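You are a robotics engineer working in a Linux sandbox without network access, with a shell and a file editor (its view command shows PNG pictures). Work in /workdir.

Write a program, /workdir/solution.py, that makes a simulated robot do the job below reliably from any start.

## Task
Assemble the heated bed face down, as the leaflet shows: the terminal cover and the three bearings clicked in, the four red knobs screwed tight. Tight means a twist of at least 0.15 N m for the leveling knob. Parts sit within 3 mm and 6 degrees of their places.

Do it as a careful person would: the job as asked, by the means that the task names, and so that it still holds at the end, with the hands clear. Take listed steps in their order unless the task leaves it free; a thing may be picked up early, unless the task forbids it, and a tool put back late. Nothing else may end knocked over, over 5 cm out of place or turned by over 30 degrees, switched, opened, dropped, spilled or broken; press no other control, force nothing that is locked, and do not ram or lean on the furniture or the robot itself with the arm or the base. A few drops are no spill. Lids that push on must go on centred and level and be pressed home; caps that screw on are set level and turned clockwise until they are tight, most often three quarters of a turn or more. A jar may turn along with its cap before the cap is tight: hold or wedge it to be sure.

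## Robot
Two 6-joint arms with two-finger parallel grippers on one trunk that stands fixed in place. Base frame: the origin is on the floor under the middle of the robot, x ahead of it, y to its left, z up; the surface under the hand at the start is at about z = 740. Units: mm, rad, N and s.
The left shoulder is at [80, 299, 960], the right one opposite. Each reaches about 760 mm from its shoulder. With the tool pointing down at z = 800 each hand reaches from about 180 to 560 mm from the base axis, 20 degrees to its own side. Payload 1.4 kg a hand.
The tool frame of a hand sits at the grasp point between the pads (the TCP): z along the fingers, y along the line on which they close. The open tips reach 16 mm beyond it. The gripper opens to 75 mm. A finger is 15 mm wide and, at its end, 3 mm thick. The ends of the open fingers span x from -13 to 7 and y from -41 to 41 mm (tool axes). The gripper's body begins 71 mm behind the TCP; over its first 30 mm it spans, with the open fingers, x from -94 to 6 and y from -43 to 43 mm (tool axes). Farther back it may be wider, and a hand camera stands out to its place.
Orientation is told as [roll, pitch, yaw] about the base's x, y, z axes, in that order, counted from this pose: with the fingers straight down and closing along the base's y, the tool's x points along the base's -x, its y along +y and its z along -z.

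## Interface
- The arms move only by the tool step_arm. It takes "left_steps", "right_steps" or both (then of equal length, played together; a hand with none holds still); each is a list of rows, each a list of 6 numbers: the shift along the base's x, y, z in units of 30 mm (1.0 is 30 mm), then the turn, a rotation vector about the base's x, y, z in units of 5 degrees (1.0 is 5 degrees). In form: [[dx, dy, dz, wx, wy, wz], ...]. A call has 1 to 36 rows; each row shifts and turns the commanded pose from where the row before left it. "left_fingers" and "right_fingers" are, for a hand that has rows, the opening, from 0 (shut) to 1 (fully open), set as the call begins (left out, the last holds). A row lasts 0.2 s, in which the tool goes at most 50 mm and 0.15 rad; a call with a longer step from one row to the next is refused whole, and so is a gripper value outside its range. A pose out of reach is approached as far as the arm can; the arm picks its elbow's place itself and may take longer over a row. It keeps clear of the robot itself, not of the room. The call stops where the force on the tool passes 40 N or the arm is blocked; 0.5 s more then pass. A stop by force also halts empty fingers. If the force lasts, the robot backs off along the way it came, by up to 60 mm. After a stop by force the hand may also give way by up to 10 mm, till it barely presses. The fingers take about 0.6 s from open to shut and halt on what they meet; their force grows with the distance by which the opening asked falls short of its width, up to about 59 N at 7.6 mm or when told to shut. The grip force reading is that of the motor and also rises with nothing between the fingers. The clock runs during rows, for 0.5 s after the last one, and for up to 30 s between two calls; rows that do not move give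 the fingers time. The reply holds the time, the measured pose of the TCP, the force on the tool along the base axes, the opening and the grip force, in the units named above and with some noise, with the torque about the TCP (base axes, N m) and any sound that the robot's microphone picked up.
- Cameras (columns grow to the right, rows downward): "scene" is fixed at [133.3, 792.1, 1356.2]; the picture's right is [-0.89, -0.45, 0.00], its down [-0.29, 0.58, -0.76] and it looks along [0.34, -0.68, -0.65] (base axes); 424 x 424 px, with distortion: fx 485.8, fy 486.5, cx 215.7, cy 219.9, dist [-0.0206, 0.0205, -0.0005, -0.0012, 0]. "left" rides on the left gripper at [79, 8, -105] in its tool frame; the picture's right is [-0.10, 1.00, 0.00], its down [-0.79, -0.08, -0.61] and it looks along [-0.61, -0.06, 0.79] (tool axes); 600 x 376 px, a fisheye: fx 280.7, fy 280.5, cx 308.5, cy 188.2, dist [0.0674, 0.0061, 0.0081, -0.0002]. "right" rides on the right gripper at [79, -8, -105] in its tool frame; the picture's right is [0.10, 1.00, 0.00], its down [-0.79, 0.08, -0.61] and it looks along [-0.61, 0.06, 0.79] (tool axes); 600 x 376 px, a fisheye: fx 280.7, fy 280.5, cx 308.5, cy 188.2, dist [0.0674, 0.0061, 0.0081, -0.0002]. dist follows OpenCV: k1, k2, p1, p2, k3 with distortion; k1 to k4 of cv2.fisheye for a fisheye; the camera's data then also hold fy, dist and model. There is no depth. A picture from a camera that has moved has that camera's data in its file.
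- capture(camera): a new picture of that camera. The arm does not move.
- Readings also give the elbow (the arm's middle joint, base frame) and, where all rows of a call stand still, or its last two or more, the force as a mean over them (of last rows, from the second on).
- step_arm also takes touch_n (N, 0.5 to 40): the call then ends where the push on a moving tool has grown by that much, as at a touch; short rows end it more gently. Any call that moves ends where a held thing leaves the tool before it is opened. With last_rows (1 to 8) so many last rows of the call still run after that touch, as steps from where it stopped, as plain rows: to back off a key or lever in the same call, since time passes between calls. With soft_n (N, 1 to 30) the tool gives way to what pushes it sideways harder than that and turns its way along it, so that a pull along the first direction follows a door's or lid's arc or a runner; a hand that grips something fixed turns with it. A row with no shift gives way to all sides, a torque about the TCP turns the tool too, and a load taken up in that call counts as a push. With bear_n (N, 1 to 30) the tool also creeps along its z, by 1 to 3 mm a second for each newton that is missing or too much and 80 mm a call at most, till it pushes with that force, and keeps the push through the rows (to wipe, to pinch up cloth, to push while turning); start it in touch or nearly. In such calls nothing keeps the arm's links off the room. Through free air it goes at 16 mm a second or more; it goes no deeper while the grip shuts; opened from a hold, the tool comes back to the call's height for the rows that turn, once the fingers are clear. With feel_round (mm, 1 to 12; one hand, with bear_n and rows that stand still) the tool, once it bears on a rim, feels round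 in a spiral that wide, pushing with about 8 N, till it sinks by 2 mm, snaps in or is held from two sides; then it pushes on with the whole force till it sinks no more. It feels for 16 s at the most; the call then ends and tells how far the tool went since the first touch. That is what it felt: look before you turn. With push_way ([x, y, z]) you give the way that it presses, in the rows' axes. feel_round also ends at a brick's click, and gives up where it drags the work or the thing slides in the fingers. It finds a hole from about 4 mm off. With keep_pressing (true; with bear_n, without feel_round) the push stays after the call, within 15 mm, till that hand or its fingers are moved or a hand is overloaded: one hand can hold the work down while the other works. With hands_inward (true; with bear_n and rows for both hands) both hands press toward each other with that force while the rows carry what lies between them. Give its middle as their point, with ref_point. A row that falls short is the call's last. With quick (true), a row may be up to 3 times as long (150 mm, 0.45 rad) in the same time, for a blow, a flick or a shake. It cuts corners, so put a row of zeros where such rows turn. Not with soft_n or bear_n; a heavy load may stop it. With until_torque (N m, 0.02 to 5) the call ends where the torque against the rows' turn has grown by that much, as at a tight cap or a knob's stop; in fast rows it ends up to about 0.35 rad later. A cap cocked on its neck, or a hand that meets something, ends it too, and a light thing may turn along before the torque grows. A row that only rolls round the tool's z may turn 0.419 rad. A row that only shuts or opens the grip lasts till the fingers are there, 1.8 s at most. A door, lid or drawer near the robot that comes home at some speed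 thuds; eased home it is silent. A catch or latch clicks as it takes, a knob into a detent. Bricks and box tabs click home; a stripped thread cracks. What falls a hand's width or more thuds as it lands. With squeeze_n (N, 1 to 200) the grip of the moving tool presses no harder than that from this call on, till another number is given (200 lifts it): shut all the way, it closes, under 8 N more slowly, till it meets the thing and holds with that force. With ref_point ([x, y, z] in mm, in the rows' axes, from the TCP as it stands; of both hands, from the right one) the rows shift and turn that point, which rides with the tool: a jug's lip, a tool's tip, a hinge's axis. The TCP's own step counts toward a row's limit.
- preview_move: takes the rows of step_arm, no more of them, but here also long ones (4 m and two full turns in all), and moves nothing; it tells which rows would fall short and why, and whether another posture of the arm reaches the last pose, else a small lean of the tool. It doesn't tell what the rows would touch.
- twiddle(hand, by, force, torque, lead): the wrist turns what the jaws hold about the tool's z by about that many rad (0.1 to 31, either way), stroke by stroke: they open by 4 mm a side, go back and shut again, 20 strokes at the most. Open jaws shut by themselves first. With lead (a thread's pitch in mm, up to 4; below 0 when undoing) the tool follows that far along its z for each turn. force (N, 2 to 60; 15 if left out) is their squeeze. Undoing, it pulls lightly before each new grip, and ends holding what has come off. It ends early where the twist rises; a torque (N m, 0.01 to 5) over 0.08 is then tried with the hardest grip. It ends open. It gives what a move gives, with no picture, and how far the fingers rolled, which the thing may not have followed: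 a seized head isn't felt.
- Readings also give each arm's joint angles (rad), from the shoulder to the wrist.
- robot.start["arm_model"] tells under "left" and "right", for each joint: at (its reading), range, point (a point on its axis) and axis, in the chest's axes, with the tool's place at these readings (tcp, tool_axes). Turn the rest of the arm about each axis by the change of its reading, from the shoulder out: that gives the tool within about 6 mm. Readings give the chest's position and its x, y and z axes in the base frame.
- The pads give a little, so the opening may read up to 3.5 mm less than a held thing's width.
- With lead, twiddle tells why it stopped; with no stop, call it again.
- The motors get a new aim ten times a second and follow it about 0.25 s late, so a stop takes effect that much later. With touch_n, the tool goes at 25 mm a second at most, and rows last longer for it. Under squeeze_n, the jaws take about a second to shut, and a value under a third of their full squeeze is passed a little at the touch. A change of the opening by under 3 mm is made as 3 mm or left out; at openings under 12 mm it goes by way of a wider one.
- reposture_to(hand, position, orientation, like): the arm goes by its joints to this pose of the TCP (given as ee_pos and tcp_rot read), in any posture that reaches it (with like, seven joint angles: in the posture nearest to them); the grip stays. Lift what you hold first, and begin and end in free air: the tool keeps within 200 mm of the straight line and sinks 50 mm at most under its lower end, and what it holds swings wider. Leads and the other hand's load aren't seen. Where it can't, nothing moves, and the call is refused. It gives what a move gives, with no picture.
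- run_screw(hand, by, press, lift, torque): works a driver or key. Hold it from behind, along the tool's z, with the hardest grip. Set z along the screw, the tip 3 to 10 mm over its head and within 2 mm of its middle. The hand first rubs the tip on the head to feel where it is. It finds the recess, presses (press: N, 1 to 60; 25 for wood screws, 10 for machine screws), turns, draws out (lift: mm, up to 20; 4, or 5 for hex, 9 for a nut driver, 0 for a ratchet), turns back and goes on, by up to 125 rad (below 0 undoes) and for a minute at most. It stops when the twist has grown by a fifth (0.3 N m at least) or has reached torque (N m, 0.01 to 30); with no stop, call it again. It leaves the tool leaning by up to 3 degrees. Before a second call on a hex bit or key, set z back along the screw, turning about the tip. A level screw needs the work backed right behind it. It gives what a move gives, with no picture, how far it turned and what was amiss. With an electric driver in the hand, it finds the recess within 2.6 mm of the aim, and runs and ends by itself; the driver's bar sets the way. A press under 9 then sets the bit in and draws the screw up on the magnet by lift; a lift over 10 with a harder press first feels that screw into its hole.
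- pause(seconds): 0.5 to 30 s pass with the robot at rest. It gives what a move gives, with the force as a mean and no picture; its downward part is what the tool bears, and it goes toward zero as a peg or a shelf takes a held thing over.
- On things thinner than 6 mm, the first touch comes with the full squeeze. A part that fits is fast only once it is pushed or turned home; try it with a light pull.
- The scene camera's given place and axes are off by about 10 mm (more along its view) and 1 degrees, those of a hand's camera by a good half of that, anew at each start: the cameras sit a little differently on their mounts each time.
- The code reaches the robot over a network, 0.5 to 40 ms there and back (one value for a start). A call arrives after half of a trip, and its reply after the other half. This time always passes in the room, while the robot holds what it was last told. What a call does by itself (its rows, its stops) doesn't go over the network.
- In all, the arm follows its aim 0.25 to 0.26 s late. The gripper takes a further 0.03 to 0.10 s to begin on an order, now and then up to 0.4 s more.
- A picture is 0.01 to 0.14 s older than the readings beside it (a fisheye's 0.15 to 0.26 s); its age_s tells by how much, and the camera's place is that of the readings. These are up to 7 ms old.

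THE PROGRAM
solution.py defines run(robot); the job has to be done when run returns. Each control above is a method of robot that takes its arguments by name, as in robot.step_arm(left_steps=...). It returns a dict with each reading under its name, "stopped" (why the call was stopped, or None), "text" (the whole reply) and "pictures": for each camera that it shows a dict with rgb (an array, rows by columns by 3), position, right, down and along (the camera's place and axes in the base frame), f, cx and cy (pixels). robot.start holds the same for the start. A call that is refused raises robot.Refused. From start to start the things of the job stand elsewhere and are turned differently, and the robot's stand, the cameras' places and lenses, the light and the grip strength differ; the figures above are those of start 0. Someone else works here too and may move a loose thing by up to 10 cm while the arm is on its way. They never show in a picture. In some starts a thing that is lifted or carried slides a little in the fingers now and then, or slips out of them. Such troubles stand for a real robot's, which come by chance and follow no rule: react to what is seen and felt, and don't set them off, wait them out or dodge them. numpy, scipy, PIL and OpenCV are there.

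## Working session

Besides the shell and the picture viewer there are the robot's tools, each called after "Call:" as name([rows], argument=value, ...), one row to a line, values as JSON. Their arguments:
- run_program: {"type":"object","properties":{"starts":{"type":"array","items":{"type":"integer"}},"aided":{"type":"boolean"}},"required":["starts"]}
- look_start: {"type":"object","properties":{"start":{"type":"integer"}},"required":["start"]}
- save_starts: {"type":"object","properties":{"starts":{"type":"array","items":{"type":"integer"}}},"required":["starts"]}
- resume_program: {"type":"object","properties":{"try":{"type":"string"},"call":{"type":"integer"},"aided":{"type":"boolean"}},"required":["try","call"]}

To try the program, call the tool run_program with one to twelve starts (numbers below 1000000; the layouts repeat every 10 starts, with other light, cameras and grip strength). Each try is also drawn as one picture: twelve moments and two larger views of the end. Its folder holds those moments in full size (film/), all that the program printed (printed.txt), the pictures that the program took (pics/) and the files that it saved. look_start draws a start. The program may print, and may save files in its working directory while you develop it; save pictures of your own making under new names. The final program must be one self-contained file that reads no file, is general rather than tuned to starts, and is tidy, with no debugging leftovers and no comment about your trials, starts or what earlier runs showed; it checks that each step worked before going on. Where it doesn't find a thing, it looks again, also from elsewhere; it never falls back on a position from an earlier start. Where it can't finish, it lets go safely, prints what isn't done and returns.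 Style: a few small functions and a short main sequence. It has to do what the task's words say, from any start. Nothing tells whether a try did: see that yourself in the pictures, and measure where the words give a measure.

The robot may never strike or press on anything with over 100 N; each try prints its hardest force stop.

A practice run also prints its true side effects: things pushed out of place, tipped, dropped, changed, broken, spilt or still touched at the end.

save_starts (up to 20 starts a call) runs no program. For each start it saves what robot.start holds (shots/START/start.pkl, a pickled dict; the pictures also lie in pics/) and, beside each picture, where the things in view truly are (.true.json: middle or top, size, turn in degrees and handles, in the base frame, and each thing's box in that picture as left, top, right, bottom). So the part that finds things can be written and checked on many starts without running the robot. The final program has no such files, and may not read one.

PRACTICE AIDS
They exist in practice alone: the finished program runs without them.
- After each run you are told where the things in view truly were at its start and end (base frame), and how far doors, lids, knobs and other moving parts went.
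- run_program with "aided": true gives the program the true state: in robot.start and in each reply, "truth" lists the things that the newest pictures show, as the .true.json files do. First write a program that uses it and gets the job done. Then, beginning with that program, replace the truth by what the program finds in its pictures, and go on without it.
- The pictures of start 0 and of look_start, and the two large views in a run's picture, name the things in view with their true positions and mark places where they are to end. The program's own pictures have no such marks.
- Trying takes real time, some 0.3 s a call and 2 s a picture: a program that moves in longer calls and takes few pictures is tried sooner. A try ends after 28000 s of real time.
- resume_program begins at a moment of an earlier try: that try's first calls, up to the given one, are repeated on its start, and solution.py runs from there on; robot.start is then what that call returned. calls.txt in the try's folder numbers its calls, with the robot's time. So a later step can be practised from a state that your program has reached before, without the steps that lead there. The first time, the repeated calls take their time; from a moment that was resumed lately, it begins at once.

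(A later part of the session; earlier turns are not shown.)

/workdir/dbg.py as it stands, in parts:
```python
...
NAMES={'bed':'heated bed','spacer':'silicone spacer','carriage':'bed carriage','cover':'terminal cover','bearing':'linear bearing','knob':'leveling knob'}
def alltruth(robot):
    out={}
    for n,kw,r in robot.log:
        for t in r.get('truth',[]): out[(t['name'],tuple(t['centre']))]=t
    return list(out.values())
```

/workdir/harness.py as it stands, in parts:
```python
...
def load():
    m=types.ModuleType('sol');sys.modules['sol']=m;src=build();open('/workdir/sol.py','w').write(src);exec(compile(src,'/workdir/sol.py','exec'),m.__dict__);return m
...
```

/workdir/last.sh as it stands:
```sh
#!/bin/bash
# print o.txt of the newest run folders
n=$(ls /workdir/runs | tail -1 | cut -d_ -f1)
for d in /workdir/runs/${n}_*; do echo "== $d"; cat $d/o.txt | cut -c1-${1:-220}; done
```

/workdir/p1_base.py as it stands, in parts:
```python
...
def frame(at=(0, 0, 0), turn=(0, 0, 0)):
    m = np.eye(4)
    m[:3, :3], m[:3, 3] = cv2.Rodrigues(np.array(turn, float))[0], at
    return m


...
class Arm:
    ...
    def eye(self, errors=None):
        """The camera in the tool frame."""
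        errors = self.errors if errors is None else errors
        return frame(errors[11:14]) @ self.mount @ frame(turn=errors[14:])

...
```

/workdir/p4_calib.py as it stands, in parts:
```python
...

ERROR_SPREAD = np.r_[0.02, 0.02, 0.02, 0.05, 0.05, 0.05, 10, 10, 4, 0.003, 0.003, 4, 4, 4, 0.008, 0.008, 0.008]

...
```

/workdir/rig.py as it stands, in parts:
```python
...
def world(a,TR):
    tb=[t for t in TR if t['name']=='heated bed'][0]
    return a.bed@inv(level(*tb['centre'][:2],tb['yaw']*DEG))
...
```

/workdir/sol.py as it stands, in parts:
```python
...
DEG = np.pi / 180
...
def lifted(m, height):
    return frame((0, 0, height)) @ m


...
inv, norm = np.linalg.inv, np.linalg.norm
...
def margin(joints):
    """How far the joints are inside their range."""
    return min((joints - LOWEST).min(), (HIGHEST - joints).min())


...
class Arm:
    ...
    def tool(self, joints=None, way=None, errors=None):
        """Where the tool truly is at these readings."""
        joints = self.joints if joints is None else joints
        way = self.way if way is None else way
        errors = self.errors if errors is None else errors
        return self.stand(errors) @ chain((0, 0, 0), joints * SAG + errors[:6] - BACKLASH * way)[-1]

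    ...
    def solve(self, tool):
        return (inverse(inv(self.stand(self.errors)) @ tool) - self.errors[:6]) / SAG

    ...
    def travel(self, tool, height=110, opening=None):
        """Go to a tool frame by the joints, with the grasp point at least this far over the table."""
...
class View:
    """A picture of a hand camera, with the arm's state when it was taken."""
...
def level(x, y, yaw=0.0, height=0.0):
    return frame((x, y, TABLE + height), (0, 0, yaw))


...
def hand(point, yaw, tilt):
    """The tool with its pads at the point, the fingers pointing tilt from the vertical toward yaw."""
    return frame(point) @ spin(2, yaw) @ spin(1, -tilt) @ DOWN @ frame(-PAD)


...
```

```bash
cd /workdir && ./last.sh 200
```

```text
== /workdir/runs/031_start0
cover hover [ 2.1 -0.6 -0.8  0.   0.   0. ] 0.99
at 0.7 tcp [524.7 438.  756.5] cmd [525.2 437.9 756.9] F [-6.0, -1.8, 0.3] T [-0.02, -0.03, -0.03] w 54.0 0.1 dq [ 0 -1  2 -3  1  0] None 
shut tcp [525.  438.1 757. ] cmd [525.2 437.9 756.9] F [-3.11, -0.75, 0.17] T [0.0, 0.02, 0.02] w 31.1 53.6 dq [ 0  0  1 -2  1 -1] None 
held [ 0.9 -0.7 -0.5  0.   0.   0.2] 1.0
free z [ 0.5 -0.1 -0.4  0.   0.  -0. ] 0.97
pad in part [ 0.1  1.2 10.2]
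   look bed [ 0.9  1.5  0.2 -0.  -0.2  0.2] 0.88 hand [-0.1 -0.1 -0.  -0.   0.   0.1] 0.83
   look bed [-0.8 -1.4 -0.2  0.1 -0.  -0.2] 0.88 hand [ 0.1 -0.1  0.   0.   0.1 -0.1] 0.81
  settle 0.50 miss [1.07 1.42] h 1.9 turn [0.4 0.1 0.2]
   look bed [ 0.   0.   0.2 -0.1  0.   0. ] 0.89 hand [ 0.  -0.1 -0.   0.   0.  -0. ] 0.77
  settle 0.57 miss [ 0.59 -0.22] h 1.7 turn [-0.1  0.3 -0.1]
   look bed [ 0.1  0.  -0.1 -0.  -0.   0. ] 0.88 hand [ 0.1 -0.  -0.  -0.   0.1  0. ] 0.72
  settle 0.63 miss [ 0.39 -0.06] h 2.1 turn [-0.1  0.4  0.2]
   look bed [ 0.   0.4 -0.1 -0.   0.  -0. ] 0.9 hand [ 0.  -0.  -0.   0.   0.  -0.1] 0.78
  settle 0.65 miss [-0.27 -0.36] h 2.4 turn [-0.2  0.7 -0.1]
 dab 3.7 [-1.3 -0.1 -3.8  0.1  1.3 -0.1] F [-10.2, 5.8, 5.7] w 31.1 dq [ 1 50  4 -2 -1  0]  
   T heated bed [470.0, 100.0, 763.0] -90.0 0 [740.0, 786.0]
   T terminal cover [541.0, 100.0, 760.0] 90.0 1 [753.0, 767.0]
F3 [-1.1 -0.4  6.4 -0.   0.9 -0.1] F [5.0, -3.0, 5.8] w 31.1 dq [ -1  18  42 -31   7   0]  
F6 [-0.8 -0.1  6.1 -0.1  0.5 -0.1] F [4.0, -2.3, 8.7] w 31.1 dq [-2 43 38 -2  5  0]  
F10 [-1.1  0.3  5.  -0.   0.4 -0. ] F [3.2, -2.8, 12.5] w 31.1 dq [-1 70 45 24  2 -1]  
F15 [-1.4  1.   4.1  0.1  0.4  0. ] F [-4.1, 1.7, 15.3] w 31.1 dq [ -2 102  56  53  -1  -2]  
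F20 [-1.9  1.9  3.1  0.3  0.4  0. ] F [-0.6, -0.3, 19.5] w 31.1 dq [ -2 133  72  77  -3  -2]  
F25 [-5.3  3.4  0.5  0.6  1.  -0. ] F [-2.0, -0.1, 25.3] w 31.1 dq [ -1 164  82  96  -6  -2]  
F30 [-8.1  4.  -5.5  0.9  1.7 -0.1] F [2.0, -0.2, 29.4] w 31.1 dq [  0 183 100 118  -6  -3]  
   T heated bed [470.0, 100.0, 763.0] -90.0 0 [740.0, 786.0]
   T terminal cover [543.0, 100.0, 760.0] 90.0 1 [753.0, 767.0]
   T heated bed [470.0, 100.0, 763.0] -90.0 0 [740.0, 786.0]
   T terminal cover [545.0, 100.0, 751.0] 90.0 0 [744.0, 758.0]
--- spacer 0 562.7120067066452 28.537675978289577
spacer hover [ 0.4 -0.2 -0.4  0.  -0.  -0. ] 1.0
at 0.9 tcp [473.6 237.1 758.1] cmd [473.8 237.2 758. ] F [0.1, -0.6, -0.6] T [-0.02, 0.03, -0.01] w 38.1 0.2 dq [-1  0  0 -1  0 -3] None 
shut tcp [473.6 236.8 758.1] cmd [473.8 237.2 758. ] F [0.18, 0.28, -0.14] T [0.01, -0.01, 0.04] w 14.0 45.2 dq [ 0  0  0 -1  0 -3] None 
held [ 0.6 -0.6 -0.3  0.   0.   0. ] 1.0
free z [ 0.6 -0.2 -0.4  0.   0.  -0. ] 0.96
pad in part [ 0.3 -1.  11.2]
   look bed [ 0.9 -2.4 -2.  -0.  -0.1  0. ] 0.84 hand [ 0.1 -0.  -0.1  0.   0.  -0. ] 1.0
   look bed [ 2.2 -0.8 -1.8  0.  -0.1  0.1] 0.86 hand [ 0.   0.  -0.1  0.   0.   0. ] 1.0
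  settle 0.74 miss [-2.92  1.38] h 3.2 turn [-0.1  0.5 -0. ]
   look bed [ 0.9 -0.6 -1.2  0.1 -0.   0. ] 0.84 hand [ 0.  -0.1 -0.   0.   0.   0. ] 1.0
  settle 0.75 miss [-1.79  0.72] h 4.7 turn [-0.4  0.1 -0.1]
   look bed [ 0.3 -0.8 -1.   0.  -0.   0. ] 0.84 hand [ 0. -0.  0.  0.  0. -0.] 1.0
  settle 0.99 miss [-0.74  1.13] h 4.9 turn [-0.3 -0.2 -0.1]
   look bed [ 0.3  0.3 -0.7 -0.  -0.1  0.1] 0.84 hand [ 0.1 -0.  -0.1  0.   0.  -0. ] 1.0
  settle 2.29 miss [0.47 0.34] h 5.1 turn [-0.1  1.1 -0.2]
 dab -3.5 [ 1.5 -0.6  3.4  0.1  1.6 -0.2] F [-4.7, 2.9, 11.2] w 14.0 dq [  0  54  26 -23  -3   0]  
   look bed [-1.1  0.2 -1.2  0.2  0.1  0. ] 0.84 hand [ 0.  -0.  -0.1  0.   0.   0. ] 1.0
   in touch [0.78 2.49 4.85]
   look bed [-0.8 -0.4 -0.1  0.1 -0.  -0.3] 0.84 hand [ 0.1 -0.  -0.   0.   0.  -0. ] 0.83
  settle 2.63 miss [ 3.47 -0.51] h 2.1 turn [-0.1  0.7  0.2]
   look bed [-2.1  0.4 -0.4  0.  -0.1 -0.3] 0.84 hand [ 0.  -0.  -0.1  0.   0.   0. ] 1.0
  settle 2.02 miss [ 2.85 -0.11] h 4.6 turn [-0.   1.5  0.1]
   look bed [-1.6  0.9  0.1  0.1 -0.1 -0.4] 0.84 hand [ 0.1 -0.  -0.   0.   0.  -0. ] 0.83
  settle 1.38 miss [ 2.87 -0.75] h 1.4 turn [1.  1.1 0.6]
   look bed [-2.2  0.8 -0.4  0.1 -0.  -0.3] 0.84 hand [ 0. -0. -0.  0.  0. -0.] 0.83
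  settle 1.46 miss [ 3.18 -0.74] h 1.3 turn [0.9 1.3 0.4]
 dab 9.0 [ 3.1 -0.6 -9.1  1.1  1.7  0.4] F [-2.7, 1.6, 2.7] w 14.0 dq [-1 42  1 13  1 -1]  
1 [ 2.3 -2.   7.9 -0.3 -0.7  0.2] F [0.3, -0.4, 0.1] w 14.0 dq [ 3  7 -1  3 -2 -2]  
   T heated bed [462.0, 104.0, 763.0] -91.0 0 [740.0, 786.0]
--- spacer 1 506.8785901791561 15.55316050678049
spacer hover [0. 0. 0. 0. 0. 0.] 0
at 1.0 tcp [310.7 478.3 759.5] cmd [310.2 477.9 759.2] F [-0.9, -2.0, -1.8] T [0.05, -0.03, 0.01] w 38.0 0.2 dq [0 0 2 0 0 1] None 
shut tcp [310.7 478.4 759.5] cmd [310.2 477.9 759.2] F [-0.85, -1.45, -0.95] T [0.05, -0.05, 0.03] w 8.1 0.1 dq [0 0 2 0 0 1] None 
held [0. 0. 0. 0. 0. 0.] 0
free z [0. 0. 0. 0. 0. 0.] 0
pad in part [ 0.2 -0.  11. ]
   look bed [ 0.6 -1.6  0.6  0.2  0.2  0.3] 0.7 hand [0. 0. 0. 0. 0. 0.] 0
   look bed [-0.9 -2.5  0.3  0.1  0.   0. ] 0.68 hand [0. 0. 0. 0. 0. 0.] 0
  settle 0.73 miss [1.19 2.75] h 1.1 turn [-0.8  0.  -0.1]
   look bed [ 1.2 -2.4 -1.7  0.1 -0.1  0. ] 0.68 hand [0. 0. 0. 0. 0. 0.] 0
  settle 0.77 miss [-1.26  2.67] h 2.6 turn [-0.9  0.1 -0. ]
   look bed [-0.  -0.7 -0.4  0.1 -0.   0.2] 0.69 hand [0. 0. 0. 0. 0. 0.] 0
  settle 0.73 miss [0.12 0.74] h 2.9 turn [-0.7 -0.4 -0. ]
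   look bed [ 0.3 -0.1 -0.3  0.1 -0.1 -0. ] 0.7 hand [0. 0. 0. 0. 0. 0.] 0
  settle 0.92 miss [-0.34  0.52] h 2.7 turn [-1.  -0.2  0.1]
 dab 5.7 [-2.3  1.  -5.7 -0.7  0.7  0.1] F [-6.4, 1.7, 0.7] w 8.1 dq [ 0 18  0  0  0  0]  
1 [ 9.9 -2.1  8.8 -0.8 -2.   0.6] F [-1.0, -1.7, 0.3] w 8.1 dq [-1  6  5 16  1 -9]  
   T heated bed [462.0, 104.0, 763.0] -91.0 0 [740.0, 786.0]
--- spacer 2 365.19532969278487 10.0
spacer hover [ 0.2 -0.5 -0.3  0.  -0.   0. ] 1.0
at 0.8 tcp [310.5 438.7 758.4] cmd [310.7 438.6 758.5] F [0.2, -0.2, -1.2] T [0.01, 0.0, 0.01] w 38.0 0.0 dq [-1 -1  0  0 -1  0] None 
shut tcp [310.7 438.8 758.5] cmd [310.7 438.6 758.5] F [0.59, -0.11, -0.03] T [-0.01, 0.02, 0.01] w 15.0 40.9 dq [-1  0  0  0 -1  0] None 
held [-0.1  0.8 -0.4  0.  -0.   0. ] 0.95
free z [ 1.2  0.4 -1.4 -0.  -0.  -0. ] 1.0
pad in part [-0.1  0.3 10.5]
   look bed [-1.   1.2 -0.6  0.1  0.1 -0.1] 0.66 hand [-0.2 -0.1 -0.1  0.  -0.   0. ] 0.96
   look bed [-1.4 -0.   1.6  0.2  0.   0.1] 0.67 hand [ 0. -0.  0. -0.  0.  0.] 0.91
  settle 0.63 miss [2.2  0.16] h 0.8 turn [-0.7 -0.3  0.1]
   look bed [-0.4  0.   0.3  0.1  0.  -0.1] 0.66 hand [-0.1 -0.  -0.  -0.   0.   0. ] 0.96
  settle 0.74 miss [ 0.8 -0.9] h 0.5 turn [-0.4 -0.1  0.1]
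   look bed [-0.3  0.6  0.3 -0.   0.1  0. ] 0.69 hand [-0.  -0.1 -0.   0.   0.   0. ] 0.91
  settle 0.83 miss [ 1.39 -1.02] h 0.0 turn [-0.4 -0.1  0. ]
   look bed [ 0.2  0.6  0.3  0.  -0.  -0. ] 0.68 hand [-0. -0.  0. -0.  0.  0.] 0.91
  settle 0.44 miss [-0.32 -0.51] h 1.7 turn [-0.3 -0.1  0.1]
 dab 6.9 [-3.7 -0.6 -6.9 -0.2  1.3  0.1] F [-3.3, 0.6, 2.2] w 15.0 dq [ 0 25  0  2  7 -3]  
1 [ 2.9 -5.9 16.6 -1.4 -0.3 -0. ] F [-1.5, -0.4, 7.0] w 15.0 dq [  1  24  12 -28  14  -4]  
   T heated bed [462.0, 104.0, 763.0] -91.0 0 [740.0, 786.0]
--- spacer 3 605.3344047165073 38.44986156197844
spacer hover [ 2.4 -0.2 -0.1 -0.   0.  -0. ] 1.0
at 0.8 tcp [643.7 153.  757.4] cmd [643.6 152.9 756.8] F [-2.1, 0.0, 0.3] T [0.0, 0.02, 0.01] w 38.0 0.0 dq [-1  1  1 -1  0  1] None 
shut tcp [643.7 153.1 757.4] cmd [643.6 152.9 756.8] F [1.37, -0.58, 0.23] T [0.01, 0.08, 0.0] w 14.3 45.5 dq [-1  1  1 -1  0  0] None 
held [ 0.6 -1.4  0.2 -0.  -0.   0. ] 0.71
free z [ 0.  -0.2 -0.  -0.   0.   0. ] 0.74
pad in part [ 0.  -1.6 10.6]
   look bed [-4.2 11.9  7.  -1.2  0.4 -0.7] 0.75 hand [-0.   0.3 -0.2 -0.  -0.  -0. ] 0.67
   look bed [-0.3  0.2 -0.4 -0.1  0.1 -0. ] 0.76 hand [ 0.1  0.3 -0.  -0.  -0.   0. ] 0.62
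  settle 0.42 miss [ 0.38 -0.19] h 1.7 turn [-0.2 -0.4  0. ]
 dab 1.4 [ 0.1  0.2 -1.5  0.1 -0.1  0. ] F [-4.5, 1.8, 7.0] w 14.3 dq [ 0 42  0  0  1  0]  
   look bed [-0.1  0.3 -0.7  0.1  0.1 -0. ] 0.76 hand [ 0.2  0.3  0.1 -0.  -0.  -0. ] 0.92
   in touch [-0.36  0.43 -0.7 ]
   look bed [ 0.2  0.4  0.3 -0.  -0.1  0. ] 0.75 hand [ 0.1  0.2  0.  -0.  -0.   0. ] 0.62
  settle 0.42 miss [ 0.14 -0.35] h 1.3 turn [-0.3 -0.2 -0. ]
 dab 1.6 [-0.2 -0.1 -1.7 -0.   0.2 -0. ] F [-4.9, 2.6, 7.5] w 14.3 dq [ 0 42  2 -1  1  0]  
   look bed [-0.2  0.  -0.9  0.1  0.1 -0. ] 0.75 hand [ 0.2  0.3  0.1 -0.  -0.  -0. ] 0.88
   in touch [-0.24  0.05 -0.72]
   look bed [ 0.  -0.3  0.1 -0.   0.   0. ] 0.75 hand [-0.   0.1  0.  -0.  -0.   0. ] 0.62
  settle 0.64 miss [-0.16  0.51] h 2.7 turn [-0.6 -0.1 -0.2]
   look bed [-0.  -0.1 -0.  -0.   0.  -0. ] 0.76 hand [-0.   0.1  0.  -0.  -0.   0. ] 0.6
  settle 0.68 miss [-0.29  0.45] h 2.8 turn [-0.6 -0.1 -0.2]
   look bed [-0. -0.  0.  0. -0.  0.] 0.76 hand [-0.   0.1  0.  -0.  -0.   0. ] 0.62
  settle 0.71 miss [-0.32  0.56] h 2.8 turn [-0.7 -0.1 -0.2]
   look bed [-0.1  0.1 -0.   0.   0.   0. ] 0.75 hand [-0.   0.1  0.1 -0.  -0.   0. ] 0.58
  settle 0.87 miss [-0.38  0.57] h 3.0 turn [-0.8 -0.  -0.2]
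 dab 1.8 [-0.5  1.1 -1.9 -0.4  0.4 -0.2] F [-4.6, 3.4, 11.1] w 14.3 dq [ 0 51  0  2 -1  1]  
   look bed [-0.2  0.4 -1.   0.1  0.1  0. ] 0.75 hand [ 0.1  0.2  0.1 -0.  -0.   0. ] 0.92
   in touch [-0.9  -0.3  -0.67]
   look bed [ 0.3  0.2 -0.1  0.  -0.   0. ] 0.74 hand [-0.1  0.1  0.  -0.  -0.   0. ] 0.58
  settle 0.69 miss [-0.38  0.13] h 2.1 turn [-0.8 -0.  -0. ]
 dab 1.4 [-0.8  0.6 -1.4 -0.5  0.4 -0. ] F [-2.9, 2.7, 5.8] w 14.3 dq [ 1 41  0  0  0 -2]  
   look bed [-0.4  0.3 -0.7  0.2  0.1  0.1] 0.74 hand [ 0.1  0.2  0.1 -0.  -0.  -0. ] 0.92
   in touch [-0.62 -0.5  -0.5 ]
1 [ 0.9 -1.4  5.4 -0.7 -0.4 -0.3] F [-1.3, 0.2, 0.9] w 14.3 dq [-1  7 -5  8  7  2]  
   T heated bed [462.0, 104.0, 763.0] -91.0 0 [740.0, 786.0]
```

```bash
cd /workdir && python3 - <<'E'
import pickle
L=pickle.load(open('runs/031_start0/log.pkl','rb'))
from collections import Counter
C=Counter()
for i,(n,kw,r) in enumerate(L):
    for l in r.get('text','').split('\n'):
        if not l.startswith(('left_','right_','chest','t:','left joints allow','right joints allow')) and l.strip(): C[l[:100]]+=1
print(C.most_common(20))
E
cat d_calib.py
python3 - <<'E'
import re
s=open('/workdir/p1_base.py').read()
s=s.replace("return frame(errors[11:14]) @ self.mount @ frame(turn=errors[14:])","return self.mount @ frame(errors[11:14], errors[14:])")
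open('/workdir/p1_base.py','w').write(s)
s=open('/workdir/p4_calib.py').read()
s=s.replace("0.003, 0.003, 4, 4, 4, 0.008","0.003, 0.003, 4, 4, 9, 0.008")
open('/workdir/p4_calib.py','w').write(s)
E
```

```text
[('heard: snap', 1)]
import sys
sys.path.insert(0,'/workdir')
import harness,pickle,time
S=harness.load()
from sol import *
from dbg import *
from rig import *
def main(robot):
    A={n:Arm(robot,n) for n in('left','right')}
    park=lambda a:a.travel(frame((230,a.side*420,950))@DOWN)
    for a in A.values(): park(a)
    V={};known=None;adj=S.adjust;last={}
    def spy(arm,s,*k): last['s']=s;return adj(arm,s,*k)
    S.adjust=spy
    for n,a in A.items():
        V[n]=survey(a)
        beds=[b for v in V[n] for b in sight_bed(v)];print(n,[(round(heading(b)/DEG),round(s,2)) for b,s in beds])
        b=max(beds,key=lambda p:p[1])[0] if beds else known
        known=calibrate(a,level(*b[:2,3],heading(b)),V[n],known);a.bed=known
        R=np.array([gap(known,v.camera@s) for v,s in last['s']]);print(len(R),(np.sqrt((R**2).mean(0))*np.repeat([1,1000],3)).round(2),(a.errors/ERROR_SPREAD).round(1))
        park(a)
    pickle.dump((A,V,alltruth(robot)),open('state.pkl','wb'));print('\n\n\n')
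def run(robot): harness.drive(main,robot)
```

```bash
cd /workdir && python3 - <<'E'
import pickle
L=pickle.load(open('runs/031_start0/log.pkl','rb'))
for i,(n,kw,r) in enumerate(L):
    if 'heard' in r.get('text',''):
        for j in range(i-2,i+2):
            q=L[j][2];print(j,L[j][0],{k:v for k,v in L[j][1].items() if 'steps' not in k},q.get('left_wrist_force'),q.get('left_width'),q.get('left_ee_pos'),'heard' in q.get('text',''))
        print(r.keys())
E
```

```text
59 step_arm {} [2.0, -0.2, 29.4] 31.1 [533.3, 108.7, 757.3] False
60 capture {'camera': 'left'} None None None False
61 step_arm {} [-5.0, 1.3, -0.5] 31.1 [542.6, 103.6, 760.7] True
62 step_arm {'left_fingers': 0.6} [-4.7, 1.8, -0.4] 45.1 [542.0, 103.2, 760.5] False
dict_keys(['stopped', 'text', 't', 'left_ee_pos', 'left_tcp_rot', 'left_wrist_force', 'left_torque', 'left_width', 'left_finger_force', 'left_joint angles', 'left_elbow', 'right_ee_pos', 'right_tcp_rot', 'right_wrist_force', 'right_torque', 'right_width', 'right_finger_force', 'right_joint angles', 'right_elbow', "left joints allow a turn about the tool's z of", 'chest position', 'chest axes', 'heard', 'truth', 'pictures'])
```

```bash
cd /workdir && python3 - <<'E'
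s=open('d_calib.py').read()
s=s.replace("""    pickle.dump((A,V,alltruth(robot)),open('state.pkl','wb'));print('\\n\\n\\n')""","""    TR=alltruth(robot)
    pickle.dump((A,V,TR),open('state.pkl','wb'));print('calls',len(robot.log)-1)
    rng=np.random.default_rng(1);W=[]
    X=world(A['left'],TR)
    for kind,count in(('cover',1),('spacer',2),('knob',2),('bearing',3)):
        ps=[X@level(*t['centre'][:2],t['yaw']*DEG) for t in TR if t['name']==NAMES[kind]]
        dist=lambda p:min(norm(p[:2,3]-a.base[:2]) for a in A.values())
        for p in sorted(ps,key=dist)[:count]:
            a=min(A.values(),key=lambda a:norm(p[:2,3]-a.base[:2]));n=0
            for _ in range(200):
                az=np.arctan2(*(p[:2,3]-a.base[:2])[::-1])
                T=hand(p[:3,3]+(0,0,rng.uniform(28,50)),az+rng.uniform(-1.7,1.7),rng.uniform(0,.6))
                if margin(a.solve(T))<.1 or a.solve(T)[2]<.8: continue
                a.travel(T,70,60);W.append((kind,p,View(a)));n+=1
                if n>=(8 if kind=='cover' else 4): break
            a.travel(lifted(a.tool(),100));park(a)
    pickle.dump(W,open('views.pkl','wb'));print('\\n\\n\\n')""")
open('solution.py','w').write(s)
E
```

```text
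(no output)
```

Call:
run_program(starts=[0,3,7,11], aided=true)

```text
start 0: the program ran to its end; ended at 302 s after 154 calls; force stops 1, the hardest at 136 N; side effects: none; picture: runs/032_start0/film.png
truly, at the start (base frame, mm): heated bed middle [470.0, 100.0, 763.0], turned -90.0 degrees; silicone spacer middle [638.0, 140.0, 749.0], turned -167.0 degrees; silicone spacer middle [310.0, 474.0, 749.0], turned 56.0 degrees; silicone spacer middle [471.0, 228.0, 749.0], turned -121.0 degrees; silicone spacer middle [309.0, 434.0, 749.0], turned 115.0 degrees; bed carriage middle [441.0, -232.0, 752.0], turned -83.0 degrees; terminal cover middle [523.0, 428.0, 747.0], turned 69.0 degrees; linear bearing middle [402.0, 329.0, 747.0], turned -77.0 degrees; linear bearing middle [315.0, 232.0, 747.0], turned -21.0 degrees; linear bearing middle [602.0, 303.0, 747.0], turned -72.0 degrees; leveling knob middle [331.0, 20.0, 746.0], turned 42.0 degrees; leveling knob middle [534.0, -90.0, 746.0], turned 155.0 degrees; leveling knob middle [459.0, -67.0, 746.0], turned 168.0 degrees; leveling knob middle [296.0, -202.0, 746.0], turned -168.0 degrees; bearing rest middle [505.0, 310.0, 748.0], turned -90.0 degrees
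truly, at the end (base frame, mm): heated bed middle [470.0, 100.0, 763.0], turned -90.0 degrees; silicone spacer middle [638.0, 140.0, 749.0], turned -167.0 degrees; silicone spacer middle [310.0, 474.0, 749.0], turned 56.0 degrees; silicone spacer middle [471.0, 228.0, 749.0], turned -121.0 degrees; silicone spacer middle [309.0, 434.0, 749.0], turned 115.0 degrees; bed carriage middle [441.0, -232.0, 752.0], turned -83.0 degrees; terminal cover middle [523.0, 428.0, 747.0], turned 69.0 degrees; linear bearing middle [402.0, 329.0, 747.0], turned -77.0 degrees; linear bearing middle [315.0, 232.0, 747.0], turned -21.0 degrees; linear bearing middle [602.0, 303.0, 747.0], turned -72.0 degrees; leveling knob middle [331.0, 20.0, 746.0], turned 42.0 degrees; leveling knob middle [534.0, -90.0, 746.0], turned 155.0 degrees; leveling knob middle [459.0, -67.0, 746.0], turned 168.0 degrees; leveling knob middle [296.0, -202.0, 746.0], turned -168.0 degrees; bearing rest middle [505.0, 310.0, 748.0], turned -90.0 degrees
Refused: it found no way there; nothing moved

start 3: the program ran to its end; ended at 316 s after 156 calls; force stops 0; side effects: none; picture: runs/032_start3/film.png
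truly, at the start (base frame, mm): heated bed middle [572.0, -37.0, 763.0], turned -82.0 degrees; silicone spacer middle [421.0, 130.0, 749.0], turned -67.0 degrees; silicone spacer middle [467.0, 146.0, 749.0], turned -139.0 degrees; silicone spacer middle [414.0, 12.0, 749.0], turned 19.0 degrees; silicone spacer middle [432.0, -44.0, 749.0], turned -24.0 degrees; bed carriage middle [579.0, -269.0, 752.0], turned 77.0 degrees; terminal cover middle [421.0, -97.0, 747.0], turned -122.0 degrees; linear bearing middle [722.0, 110.0, 747.0], turned -3.0 degrees; linear bearing middle [536.0, 235.0, 747.0], turned 32.0 degrees; linear bearing middle [699.0, -14.0, 747.0], turned 98.0 degrees; leveling knob middle [574.0, -452.0, 746.0], turned -16.0 degrees; leveling knob middle [473.0, -416.0, 746.0], turned 126.0 degrees; leveling knob middle [493.0, -496.0, 746.0], turned -53.0 degrees; leveling knob middle [424.0, -329.0, 746.0], turned 91.0 degrees; bearing rest middle [605.0, 160.0, 748.0], turned -90.0 degrees
truly, at the end (base frame, mm): heated bed middle [572.0, -37.0, 763.0], turned -82.0 degrees; silicone spacer middle [421.0, 130.0, 749.0], turned -67.0 degrees; silicone spacer middle [467.0, 146.0, 749.0], turned -139.0 degrees; silicone spacer middle [414.0, 12.0, 749.0], turned 19.0 degrees; silicone spacer middle [455.0, 22.0, 749.0], turned -24.0 degrees; bed carriage middle [579.0, -269.0, 752.0], turned 77.0 degrees; terminal cover middle [421.0, -97.0, 747.0], turned -122.0 degrees; linear bearing middle [722.0, 110.0, 747.0], turned -3.0 degrees; linear bearing middle [536.0, 235.0, 747.0], turned 32.0 degrees; linear bearing middle [699.0, -14.0, 747.0], turned 98.0 degrees; leveling knob middle [574.0, -452.0, 746.0], turned -16.0 degrees;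 leveling knob middle [473.0, -416.0, 746.0], turned 126.0 degrees; leveling knob middle [493.0, -496.0, 746.0], turned -53.0 degrees; leveling knob middle [424.0, -329.0, 746.0], turned 91.0 degrees

start 7: the program ran to its end; ended at 350 s after 173 calls; force stops 0; side effects: none; picture: runs/032_start7/film.png
truly, at the start (base frame, mm): heated bed middle [443.0, -16.0, 763.0], turned 178.0 degrees; silicone spacer middle [437.0, 234.0, 749.0], turned -150.0 degrees; silicone spacer middle [500.0, 264.0, 749.0], turned 34.0 degrees; silicone spacer middle [388.0, 221.0, 749.0], turned -48.0 degrees; silicone spacer middle [366.0, 275.0, 749.0], turned 81.0 degrees; bed carriage middle [458.0, -311.0, 752.0], turned 93.0 degrees; terminal cover middle [376.0, 132.0, 747.0], turned 19.0 degrees; linear bearing middle [585.0, 59.0, 747.0], turned 95.0 degrees; linear bearing middle [629.0, 125.0, 747.0], turned -100.0 degrees; linear bearing middle [637.0, 214.0, 747.0], turned -89.0 degrees; leveling knob middle [579.0, -35.0, 746.0], turned -91.0 degrees; leveling knob middle [292.0, -70.0, 746.0], turned -11.0 degrees; leveling knob middle [326.0, -226.0, 746.0], turned 143.0 degrees; leveling knob middle [368.0, -481.0, 746.0], turned -21.0 degrees; bearing rest middle [505.0, 160.0, 748.0], turned -90.0 degrees
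truly, at the end (base frame, mm): heated bed middle [443.0, -16.0, 763.0], turned 178.0 degrees; silicone spacer middle [437.0, 234.0, 749.0], turned -150.0 degrees; silicone spacer middle [500.0, 264.0, 749.0], turned 34.0 degrees; silicone spacer middle [388.0, 221.0, 749.0], turned -48.0 degrees; silicone spacer middle [455.0, 259.0, 749.0], turned 92.0 degrees; bed carriage middle [458.0, -311.0, 752.0], turned 93.0 degrees; terminal cover middle [376.0, 132.0, 747.0], turned 19.0 degrees; linear bearing middle [585.0, 59.0, 747.0], turned 95.0 degrees; linear bearing middle [629.0, 125.0, 747.0], turned -100.0 degrees; linear bearing middle [637.0, 214.0, 747.0], turned -89.0 degrees; leveling knob middle [579.0, -35.0, 746.0], turned -91.0 degrees; leveling knob middle [292.0, -70.0, 746.0], turned -11.0 degrees; leveling knob middle [326.0, -226.0, 746.0], turned 143.0 degrees; leveling knob middle [368.0, -481.0, 746.0], turned -21.0 degrees; bearing rest middle [505.0, 160.0, 748.0], turned -90.0 degrees

start 11: the program ran to its end; ended at 352 s after 173 calls; force stops 0; side effects: none; picture: runs/032_start11/film.png
truly, at the start (base frame, mm): heated bed middle [540.0, -9.0, 763.0], turned 77.0 degrees; silicone spacer middle [607.0, 400.0, 749.0], turned -14.0 degrees; silicone spacer middle [358.0, -14.0, 749.0], turned 17.0 degrees; silicone spacer middle [600.0, 344.0, 749.0], turned 135.0 degrees; silicone spacer middle [573.0, 306.0, 749.0], turned 19.0 degrees; bed carriage middle [579.0, -224.0, 752.0], turned -90.0 degrees; terminal cover middle [395.0, 58.0, 747.0], turned 84.0 degrees; linear bearing middle [374.0, 162.0, 747.0], turned -106.0 degrees; linear bearing middle [445.0, 144.0, 747.0], turned -135.0 degrees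; linear bearing middle [369.0, 236.0, 747.0], turned -62.0 degrees; leveling knob middle [345.0, -361.0, 746.0], turned -176.0 degrees; leveling knob middle [601.0, -388.0, 746.0], turned 51.0 degrees; leveling knob middle [409.0, -329.0, 746.0], turned 164.0 degrees; leveling knob middle [419.0, -441.0, 746.0], turned -25.0 degrees; bearing rest middle [555.0, 210.0, 748.0], turned -90.0 degrees
truly, at the end (base frame, mm): heated bed middle [540.0, -9.0, 763.0], turned 77.0 degrees; silicone spacer middle [607.0, 400.0, 749.0], turned -14.0 degrees; silicone spacer middle [358.0, -14.0, 749.0], turned 17.0 degrees; silicone spacer middle [600.0, 344.0, 749.0], turned 135.0 degrees; silicone spacer middle [573.0, 306.0, 749.0], turned 19.0 degrees; bed carriage middle [579.0, -224.0, 752.0], turned -90.0 degrees; terminal cover middle [395.0, 58.0, 747.0], turned 84.0 degrees; linear bearing middle [374.0, 162.0, 747.0], turned -106.0 degrees; linear bearing middle [445.0, 144.0, 747.0], turned -135.0 degrees; linear bearing middle [369.0, 236.0, 747.0], turned -62.0 degrees; leveling knob middle [345.0, -361.0, 746.0], turned -176.0 degrees; leveling knob middle [601.0, -388.0, 746.0], turned 51.0 degrees; leveling knob middle [409.0, -329.0, 746.0], turned 164.0 degrees; leveling knob middle [419.0, -441.0, 746.0], turned -25.0 degrees; bearing rest middle [555.0, 210.0, 748.0], turned -90.0 degrees
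```

```bash
cd /workdir && ./last.sh 200
```

```text
== /workdir/runs/032_start0
left [(-89, np.float64(0.68)), (-89, np.float64(0.85))]
14 [0.43 0.42 0.24 1.47 1.4  1.08] [ 0.   0.3 -0.4 -0.5  0.9 -0.2 -0.  -0.  -0.2 -0.   0.4  1.2  0.9 -0.5  0.2  0.6 -0.2]
right [(-95, np.float64(0.79)), (-95, np.float64(0.75)), (-94, np.float64(0.62))]
14 [0.78 0.59 0.36 1.05 0.88 2.12] [-0.1  0.8 -0.8 -1.   1.1  1.7  0.1  0.1  0.4 -1.   0.6 -0.5 -0.7  0.3 -0.5  0.3 -1.1]
calls 84
Traceback (most recent call last):
  File "/workdir/harness.py", line 22, in drive
    try: fn(p)
         ~~^^^
  File "solution.py", line 37, in main
    a.travel(lifted(a.tool(),100));park(a)
                                   ~~~~^^^
  File "solution.py", line 10, in <lambda>
    park=lambda a:a.travel(frame((230,a.side*420,950))@DOWN)
                  ~~~~~~~~^^^^^^^^^^^^^^^^^^^^^^^^^^^^^^^^^^
  File "/workdir/sol.py", line 237, in travel
    return self.follow(path, opening)
           ~~~~~~~~~~~^^^^^^^^^^^^^^^
  File "/workdir/sol.py", line 207, in follow
    reply = self.play(aims + [aims[-1], path[-1]], opening)
  File "/workdir/sol.py", line 187, in play
    self.rest()
    ~~~~~~~~~^^
  File "/workdir/sol.py", line 194, in rest
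    self.take(self.robot.reposture_to(hand=self.name, position=self.reply[self.name + "_ee_pos"],
              ~~~~~~~~~~~~~~~~~~~~~~~^^^^^^^^^^^^^^^^^^^^^^^^^^^^^^^^^^^^^^^^^^^^^^^^^^^^^^^^^^^^
  File "/workdir/harness.py", line 14, in g
    r=f(**kw);s.truth=r.get('truth',s.truth);q={k:v for k,v in r.items() if k!='text' or n!='capture'}
Refused: it found no way there; nothing moved
== /workdir/runs/032_start11
left [(74, np.float64(0.68)), (75, np.float64(0.71)), (75, np.float64(0.85))]
14 [0.39 0.61 0.25 1.24 1.03 1.3 ] [-0.   0.4  0.2  0.6 -0.5  0.5 -0.  -0.  -0.3  0.1 -0.5 -0.7 -2.6  0.1 -2.   0.5 -0.3]
right [(79, np.float64(0.78))]
14 [0.47 0.95 0.36 1.44 1.61 1.68] [-0.1  0.6 -0.7  1.8 -0.1 -0.8  0.3 -0.7 -1.3  0.6  0.2  0.6 -0.6  0.1  1.1  0.2 -0.7]
calls 84




== /workdir/runs/032_start3
left [(-84, np.float64(0.66)), (-84, np.float64(0.69)), (-84, np.float64(0.7))]
14 [0.38 0.75 0.33 1.01 1.   1.63] [-0.   0.6 -0.5  0.6 -0.4  0.2 -0.   0.  -0.3  0.5  0.9 -0.1 -0.9 -1.9 -1.4  1.4 -0.9]
right [(-80, np.float64(0.61)), (-81, np.float64(0.71)), (-81, np.float64(0.85))]
14 [0.48 0.65 0.35 0.85 1.41 1.69] [-0.8  0.9 -0.5  0.9  0.5 -0.8 -0.1 -0.6 -0.5 -0.  -1.4  0.2 -0.7 -0.1 -0.3  0.9 -0.1]
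calls 84




== /workdir/runs/032_start7
left [(-180, np.float64(0.91)), (-179, np.float64(0.67))]
14 [0.52 0.44 0.25 1.13 1.18 1.14] [ 0.1  0.5 -0.8 -0.7  0.6 -0.8 -0.   0.  -0.2 -1.   0.8 -1.5  0.3 -0.5 -0.   0.9 -0.1]
right [(-179, np.float64(0.71))]
14 [0.62 0.78 0.38 1.27 1.59 1.55] [-0.1  0.4  0.4 -0.1  0.9 -0.6  1.9 -0.2  0.1 -1.  -1.1  0.6  0.9  0.1 -1.   0.2  0.2]
calls 84
```

```bash
cd /workdir && python3 - <<'E'
import pickle,numpy as np
np.set_printoptions(precision=2,suppress=True,linewidth=170)
L=pickle.load(open('runs/032_start0/log.pkl','rb'))
for i,(n,kw,r) in list(enumerate(L))[-6:]:
    print(i,n,[(k,len(v)) if 'steps' in k else (k,v) for k,v in kw.items()],r.get('t'),r.get('stopped'))
    for s in('left','right'): print('    ',s,r.get(s+'_ee_pos'),r.get(s+'_tcp_rot'),r.get(s+'_joint angles'),r.get(s+'_wrist_force'),r.get(s+'_elbow'))
print(L[-1][2]['text'][:300]);print(np.array(L[-1][1].get('left_steps',L[-1][1].get('right_steps'))))
E
```

```text
148 step_arm [('left_steps', 17), ('left_fingers', 0.8)] 298.9 None
     left [309.2, 230.6, 774.5] [-0.013, -0.497, 0.353] [0.37, 0.148, 0.0, 2.653, -0.056, 1.881, 0.656] [1.1, 0.5, -2.7] [115.0, 279.0, 1220.9]
     right [215.3, -417.0, 952.5] [-0.03, 0.07, -0.079] [-0.504, -0.096, 0.0, 2.04, 1.25, 1.627, -0.424] [-1.1, 1.0, 0.3] [56.1, -297.9, 1223.0]
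149 capture [('camera', 'left')] None None
     left None None None None None
     right None None None None None
150 step_arm [('left_steps', 20), ('left_fingers', 0.8)] 299.7 None
     left [308.2, 230.9, 774.2] [-0.009, -0.494, 0.351] [0.37, 0.148, 0.0, 2.653, -0.051, 1.881, 0.656] [0.2, 0.7, -1.8] [115.0, 279.0, 1220.9]
     right [215.3, -417.0, 952.5] [-0.03, 0.07, -0.079] [-0.504, -0.096, 0.0, 2.04, 1.25, 1.627, -0.424] [-1.6, -0.5, 0.0] [56.1, -297.9, 1223.0]
151 capture [('camera', 'left')] None None
     left None None None None None
     right None None None None None
152 step_arm [('left_steps', 16)] 300.4 None
     left [308.2, 230.9, 774.2] [-0.009, -0.494, 0.351] [0.37, 0.148, 0.0, 2.653, -0.051, 1.881, 0.656] [0.6, 0.7, -2.2] [115.0, 279.0, 1220.9]
     right [215.3, -417.0, 952.5] [-0.03, 0.07, -0.079] [-0.504, -0.096, 0.0, 2.04, 1.25, 1.627, -0.424] [-0.8, 0.7, 0.1] [56.1, -297.9, 1223.0]
153 step_arm [('left_steps', 24)] 301.6 stopped in row 3 (left hand): the force on the tool passed its limit at 136 N (the readings are from after the stop); the commanded pose is now the measured one
     left [307.9, 232.0, 753.9] [0.026, -0.497, 0.328] [0.384, 0.257, 0.0, 2.658, -0.147, 1.909, 0.654] [-2.7, 0.6, 5.1] [141.0, 267.1, 1215.0]
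     right [215.5, -416.8, 952.5] [-0.03, 0.07, -0.079] [-0.503, -0.096, 0.0, 2.04, 1.248, 1.627, -0.424] [-0.4, 0.2, -1.3] [56.1, -297.9, 1223.0]
t: 301.6
left_ee_pos: [307.9, 232.0, 753.9]
left_tcp_rot: [0.026, -0.497, 0.328]
left_wrist_force: [-2.7, 0.6, 5.1]
left_torque: [-0.29, -0.17, -0.04]
left_width: 59.8
left_finger_force: 0.1
left_joint angles: [0.384, 0.257, 0.0, 2.658, -0.147, 1.909, 0.654]
left_elbow: [141.0, 267.1, 1215.0]
right_
[[ 0.13 -0.02 -1.39  0.06  0.08 -0.02]
 [-0.14  0.08 -1.31  0.06  0.08 -0.02]
 [ 0.03 -0.01  0.34  0.    0.   -0.  ]
 [ 0.01 -0.    0.35  0.    0.   -0.  ]
 [-0.01  0.01  0.35  0.    0.   -0.  ]
 [-0.03  0.01  0.36  0.    0.   -0.  ]
 [-0.05  0.02  0.36  0.    0.   -0.  ]
 [-0.21  0.05  0.34  0.15  0.29 -0.66]
 [-0.19  0.57 -0.1   0.27  1.15 -0.32]
 [-0.06  0.57  0.24  0.12  0.65 -0.28]
 [-0.1   0.55  0.26  0.03  0.63 -0.29]
 [-0.14  0.54  0.28 -0.06  0.6  -0.29]
 [-0.17  0.52  0.3  -0.14  0.57 -0.29]
 [-0.21  0.5   0.31 -0.22  0.52 -0.29]
 [-0.24  0.47  0.32 -0.29  0.47 -0.29]
 [-0.26  0.44  0.33 -0.36  0.41 -0.28]
 [-0.29  0.41  0.34 -0.41  0.34 -0.27]
 [-0.31  0.38  0.35 -0.46  0.27 -0.26]
 [-0.32  0.34  0.35 -0.5   0.19 -0.25]
 [ 0.01  0.53  0.27 -0.01 -0.33  0.4 ]
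 [ 0.    0.    0.    0.    0.    0.  ]
 [ 0.    0.    0.    0.    0.    0.  ]
 [ 0.    0.    0.    0.    0.    0.  ]
 [-0.03 -0.01  0.01  0.22 -0.12  0.05]]
```

View /workdir/runs/032_start0/film.png

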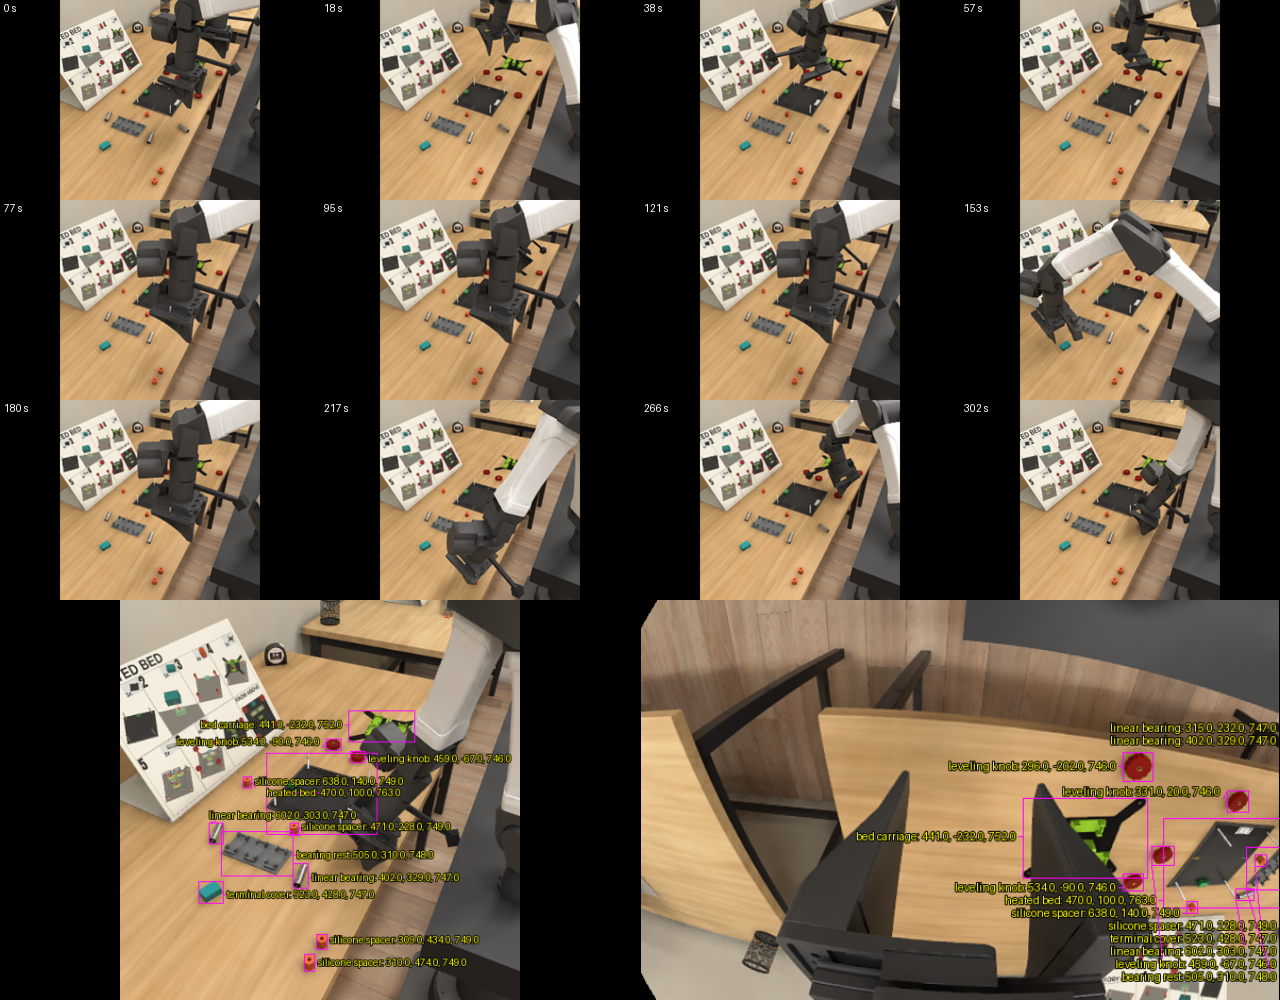

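```bash
cd /workdir && python3 - <<'E'
import pickle,numpy as np,glob
np.set_printoptions(precision=2,suppress=True,linewidth=170)
L=pickle.load(open('runs/032_start0/log.pkl','rb'))
for i in (146,148,150,152):
    n,kw,r=L[i]
    print(i,r['t'],[l for l in r['text'].split('\n') if not l.startswith(('left_','right_','chest'))],[k for k in r if not k.startswith(('left_','right_','chest'))])
    print(np.array(kw['left_steps'])[:6])
from collections import Counter
C=Counter()
for f in glob.glob('runs/*/log.pkl'):
    try: L=pickle.load(open(f,'rb'))
    except Exception: continue
    for n,kw,r in L:
        for l in r.get('text','').split('\n'):
            if not l.startswith(('left_','right_','chest','t:','left joints allow','right joints allow')) and l.strip():
                import re
                C[re.sub(r'-?[\d.]+','#',l)[:200]]+=1
for k,v in C.most_common(30): print(v,k)
E
```

```text
146 298.2 ['t: 298.2', "left hand out of reach, approached as far as the arm can: row 16 (row 16: the arm would meet the robot's body; short by 4.0 mm and 0.017 rad)", "left joints allow a turn about the tool's z of: [0.0, -1.396]"] ['stopped', 'text', 't', 'left hand out of reach, approached as far as the arm can', "left joints allow a turn about the tool's z of", 'truth', 'pictures']
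[[-0.12 -0.01  0.45  0.03  0.2  -0.01]
 [ 0.33  0.    0.3   0.01 -0.43  0.69]
 [-0.24  0.04 -0.22  0.22 -0.02  1.07]
 [-0.03 -0.01 -0.02  0.11 -0.11  0.98]
 [-0.01 -0.01 -0.02  0.08 -0.15  0.99]
 [-0.07  0.01 -0.03  0.09 -0.1   0.98]]
148 298.9 ['t: 298.9', "left hand out of reach, approached as far as the arm can: row 1 (row 1: the arm would meet the robot's body; short by 10.0 mm and 0.017 rad)", "left joints allow a turn about the tool's z of: [0.0, -1.396]"] ['stopped', 'text', 't', 'left hand out of reach, approached as far as the arm can', "left joints allow a turn about the tool's z of", 'truth', 'pictures']
[[-0.05  0.09  0.46  0.17  0.23 -0.05]
 [-0.    0.    0.28  0.    0.   -0.  ]
 [-0.02  0.01  0.28  0.    0.   -0.  ]
 [-0.04 -0.03  0.27 -0.23 -0.04  0.58]
 [-0.17  0.07 -0.32 -0.03  0.62  1.3 ]
 [ 0.   -0.03  0.   -0.15  0.23  1.05]]
150 299.7 ['t: 299.7', "left hand out of reach, approached as far as the arm can: row 1 (row 1: the arm would meet the robot's body; short by 2.0 mm and 0.122 rad)", "left joints allow a turn about the tool's z of: [0.0, -1.396]"] ['stopped', 'text', 't', 'left hand out of reach, approached as far as the arm can', "left joints allow a turn about the tool's z of", 'truth', 'pictures']
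[[-0.04  0.   -0.07  0.   -0.17 -1.4 ]
 [-0.04  0.02 -0.05  0.07 -0.2  -1.4 ]
 [-0.02  0.04 -0.04  0.14 -0.23 -1.39]
 [-0.01  0.06 -0.03  0.2  -0.26 -1.38]
 [ 0.    0.07 -0.01  0.27 -0.3  -1.36]
 [ 0.01  0.08  0.    0.34 -0.33 -1.34]]
152 300.4 ['t: 300.4', "left hand out of reach, approached as far as the arm can: row 1 (row 1: the arm would meet the robot's body; short by 3.0 mm and 0.14 rad)", "left joints allow a turn about the tool's z of: [0.0, -1.396]"] ['stopped', 'text', 't', 'left hand out of reach, approached as far as the arm can', "left joints allow a turn about the tool's z of", 'truth', 'pictures']
[[-0.07  0.03 -0.02  0.6  -0.95 -1.02]
 [-0.06  0.04  0.02  0.6  -0.95 -0.96]
 [-0.05  0.04  0.06  0.6  -0.95 -0.89]
 [-0.06  0.05  0.1   0.59 -0.95 -0.82]
 [ 0.03 -0.01  0.34  0.    0.   -0.  ]
 [ 0.01 -0.    0.35  0.    0.   -0.  ]]
296 taken
117 stops so far: #
5 the left tool went since the first touch: [#, #, #]
4 left hand out of reach, approached as far as the arm can: row # (row #: the arm would meet the robot's body; short by # mm and # rad)
2 left hand out of reach, approached as far as the arm can: row # (row #: joint # at its end (# is at the shoulder); short by # mm and # rad)
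2 right hand out of reach, approached as far as the arm can: row # (row #: joint # at its end (# is at the shoulder); short by # mm and # rad)
1 stopped in row # (left hand): the arm was blocked; the commanded pose is now the measured one
1 heard: snap
1 stopped in row # (left hand): the force on the tool changed by as much as was asked; the commanded pose now lies on the row's line, as far along as the tool got
1 left hand would fall short: row #, # (row #: joint # at its end (# is at the shoulder); short by # mm and # rad; no clear posture reaches the last pose from here)
1 stopped in row # (left hand): it sank and bears again, or is held from two sides; the commanded pose is now the measured one
1 stops so far: #, the hardest at # N
1 stopped in row # (left hand): the force on the tool passed its limit at # N (the readings are from after the stop); the commanded pose is now the measured one
```

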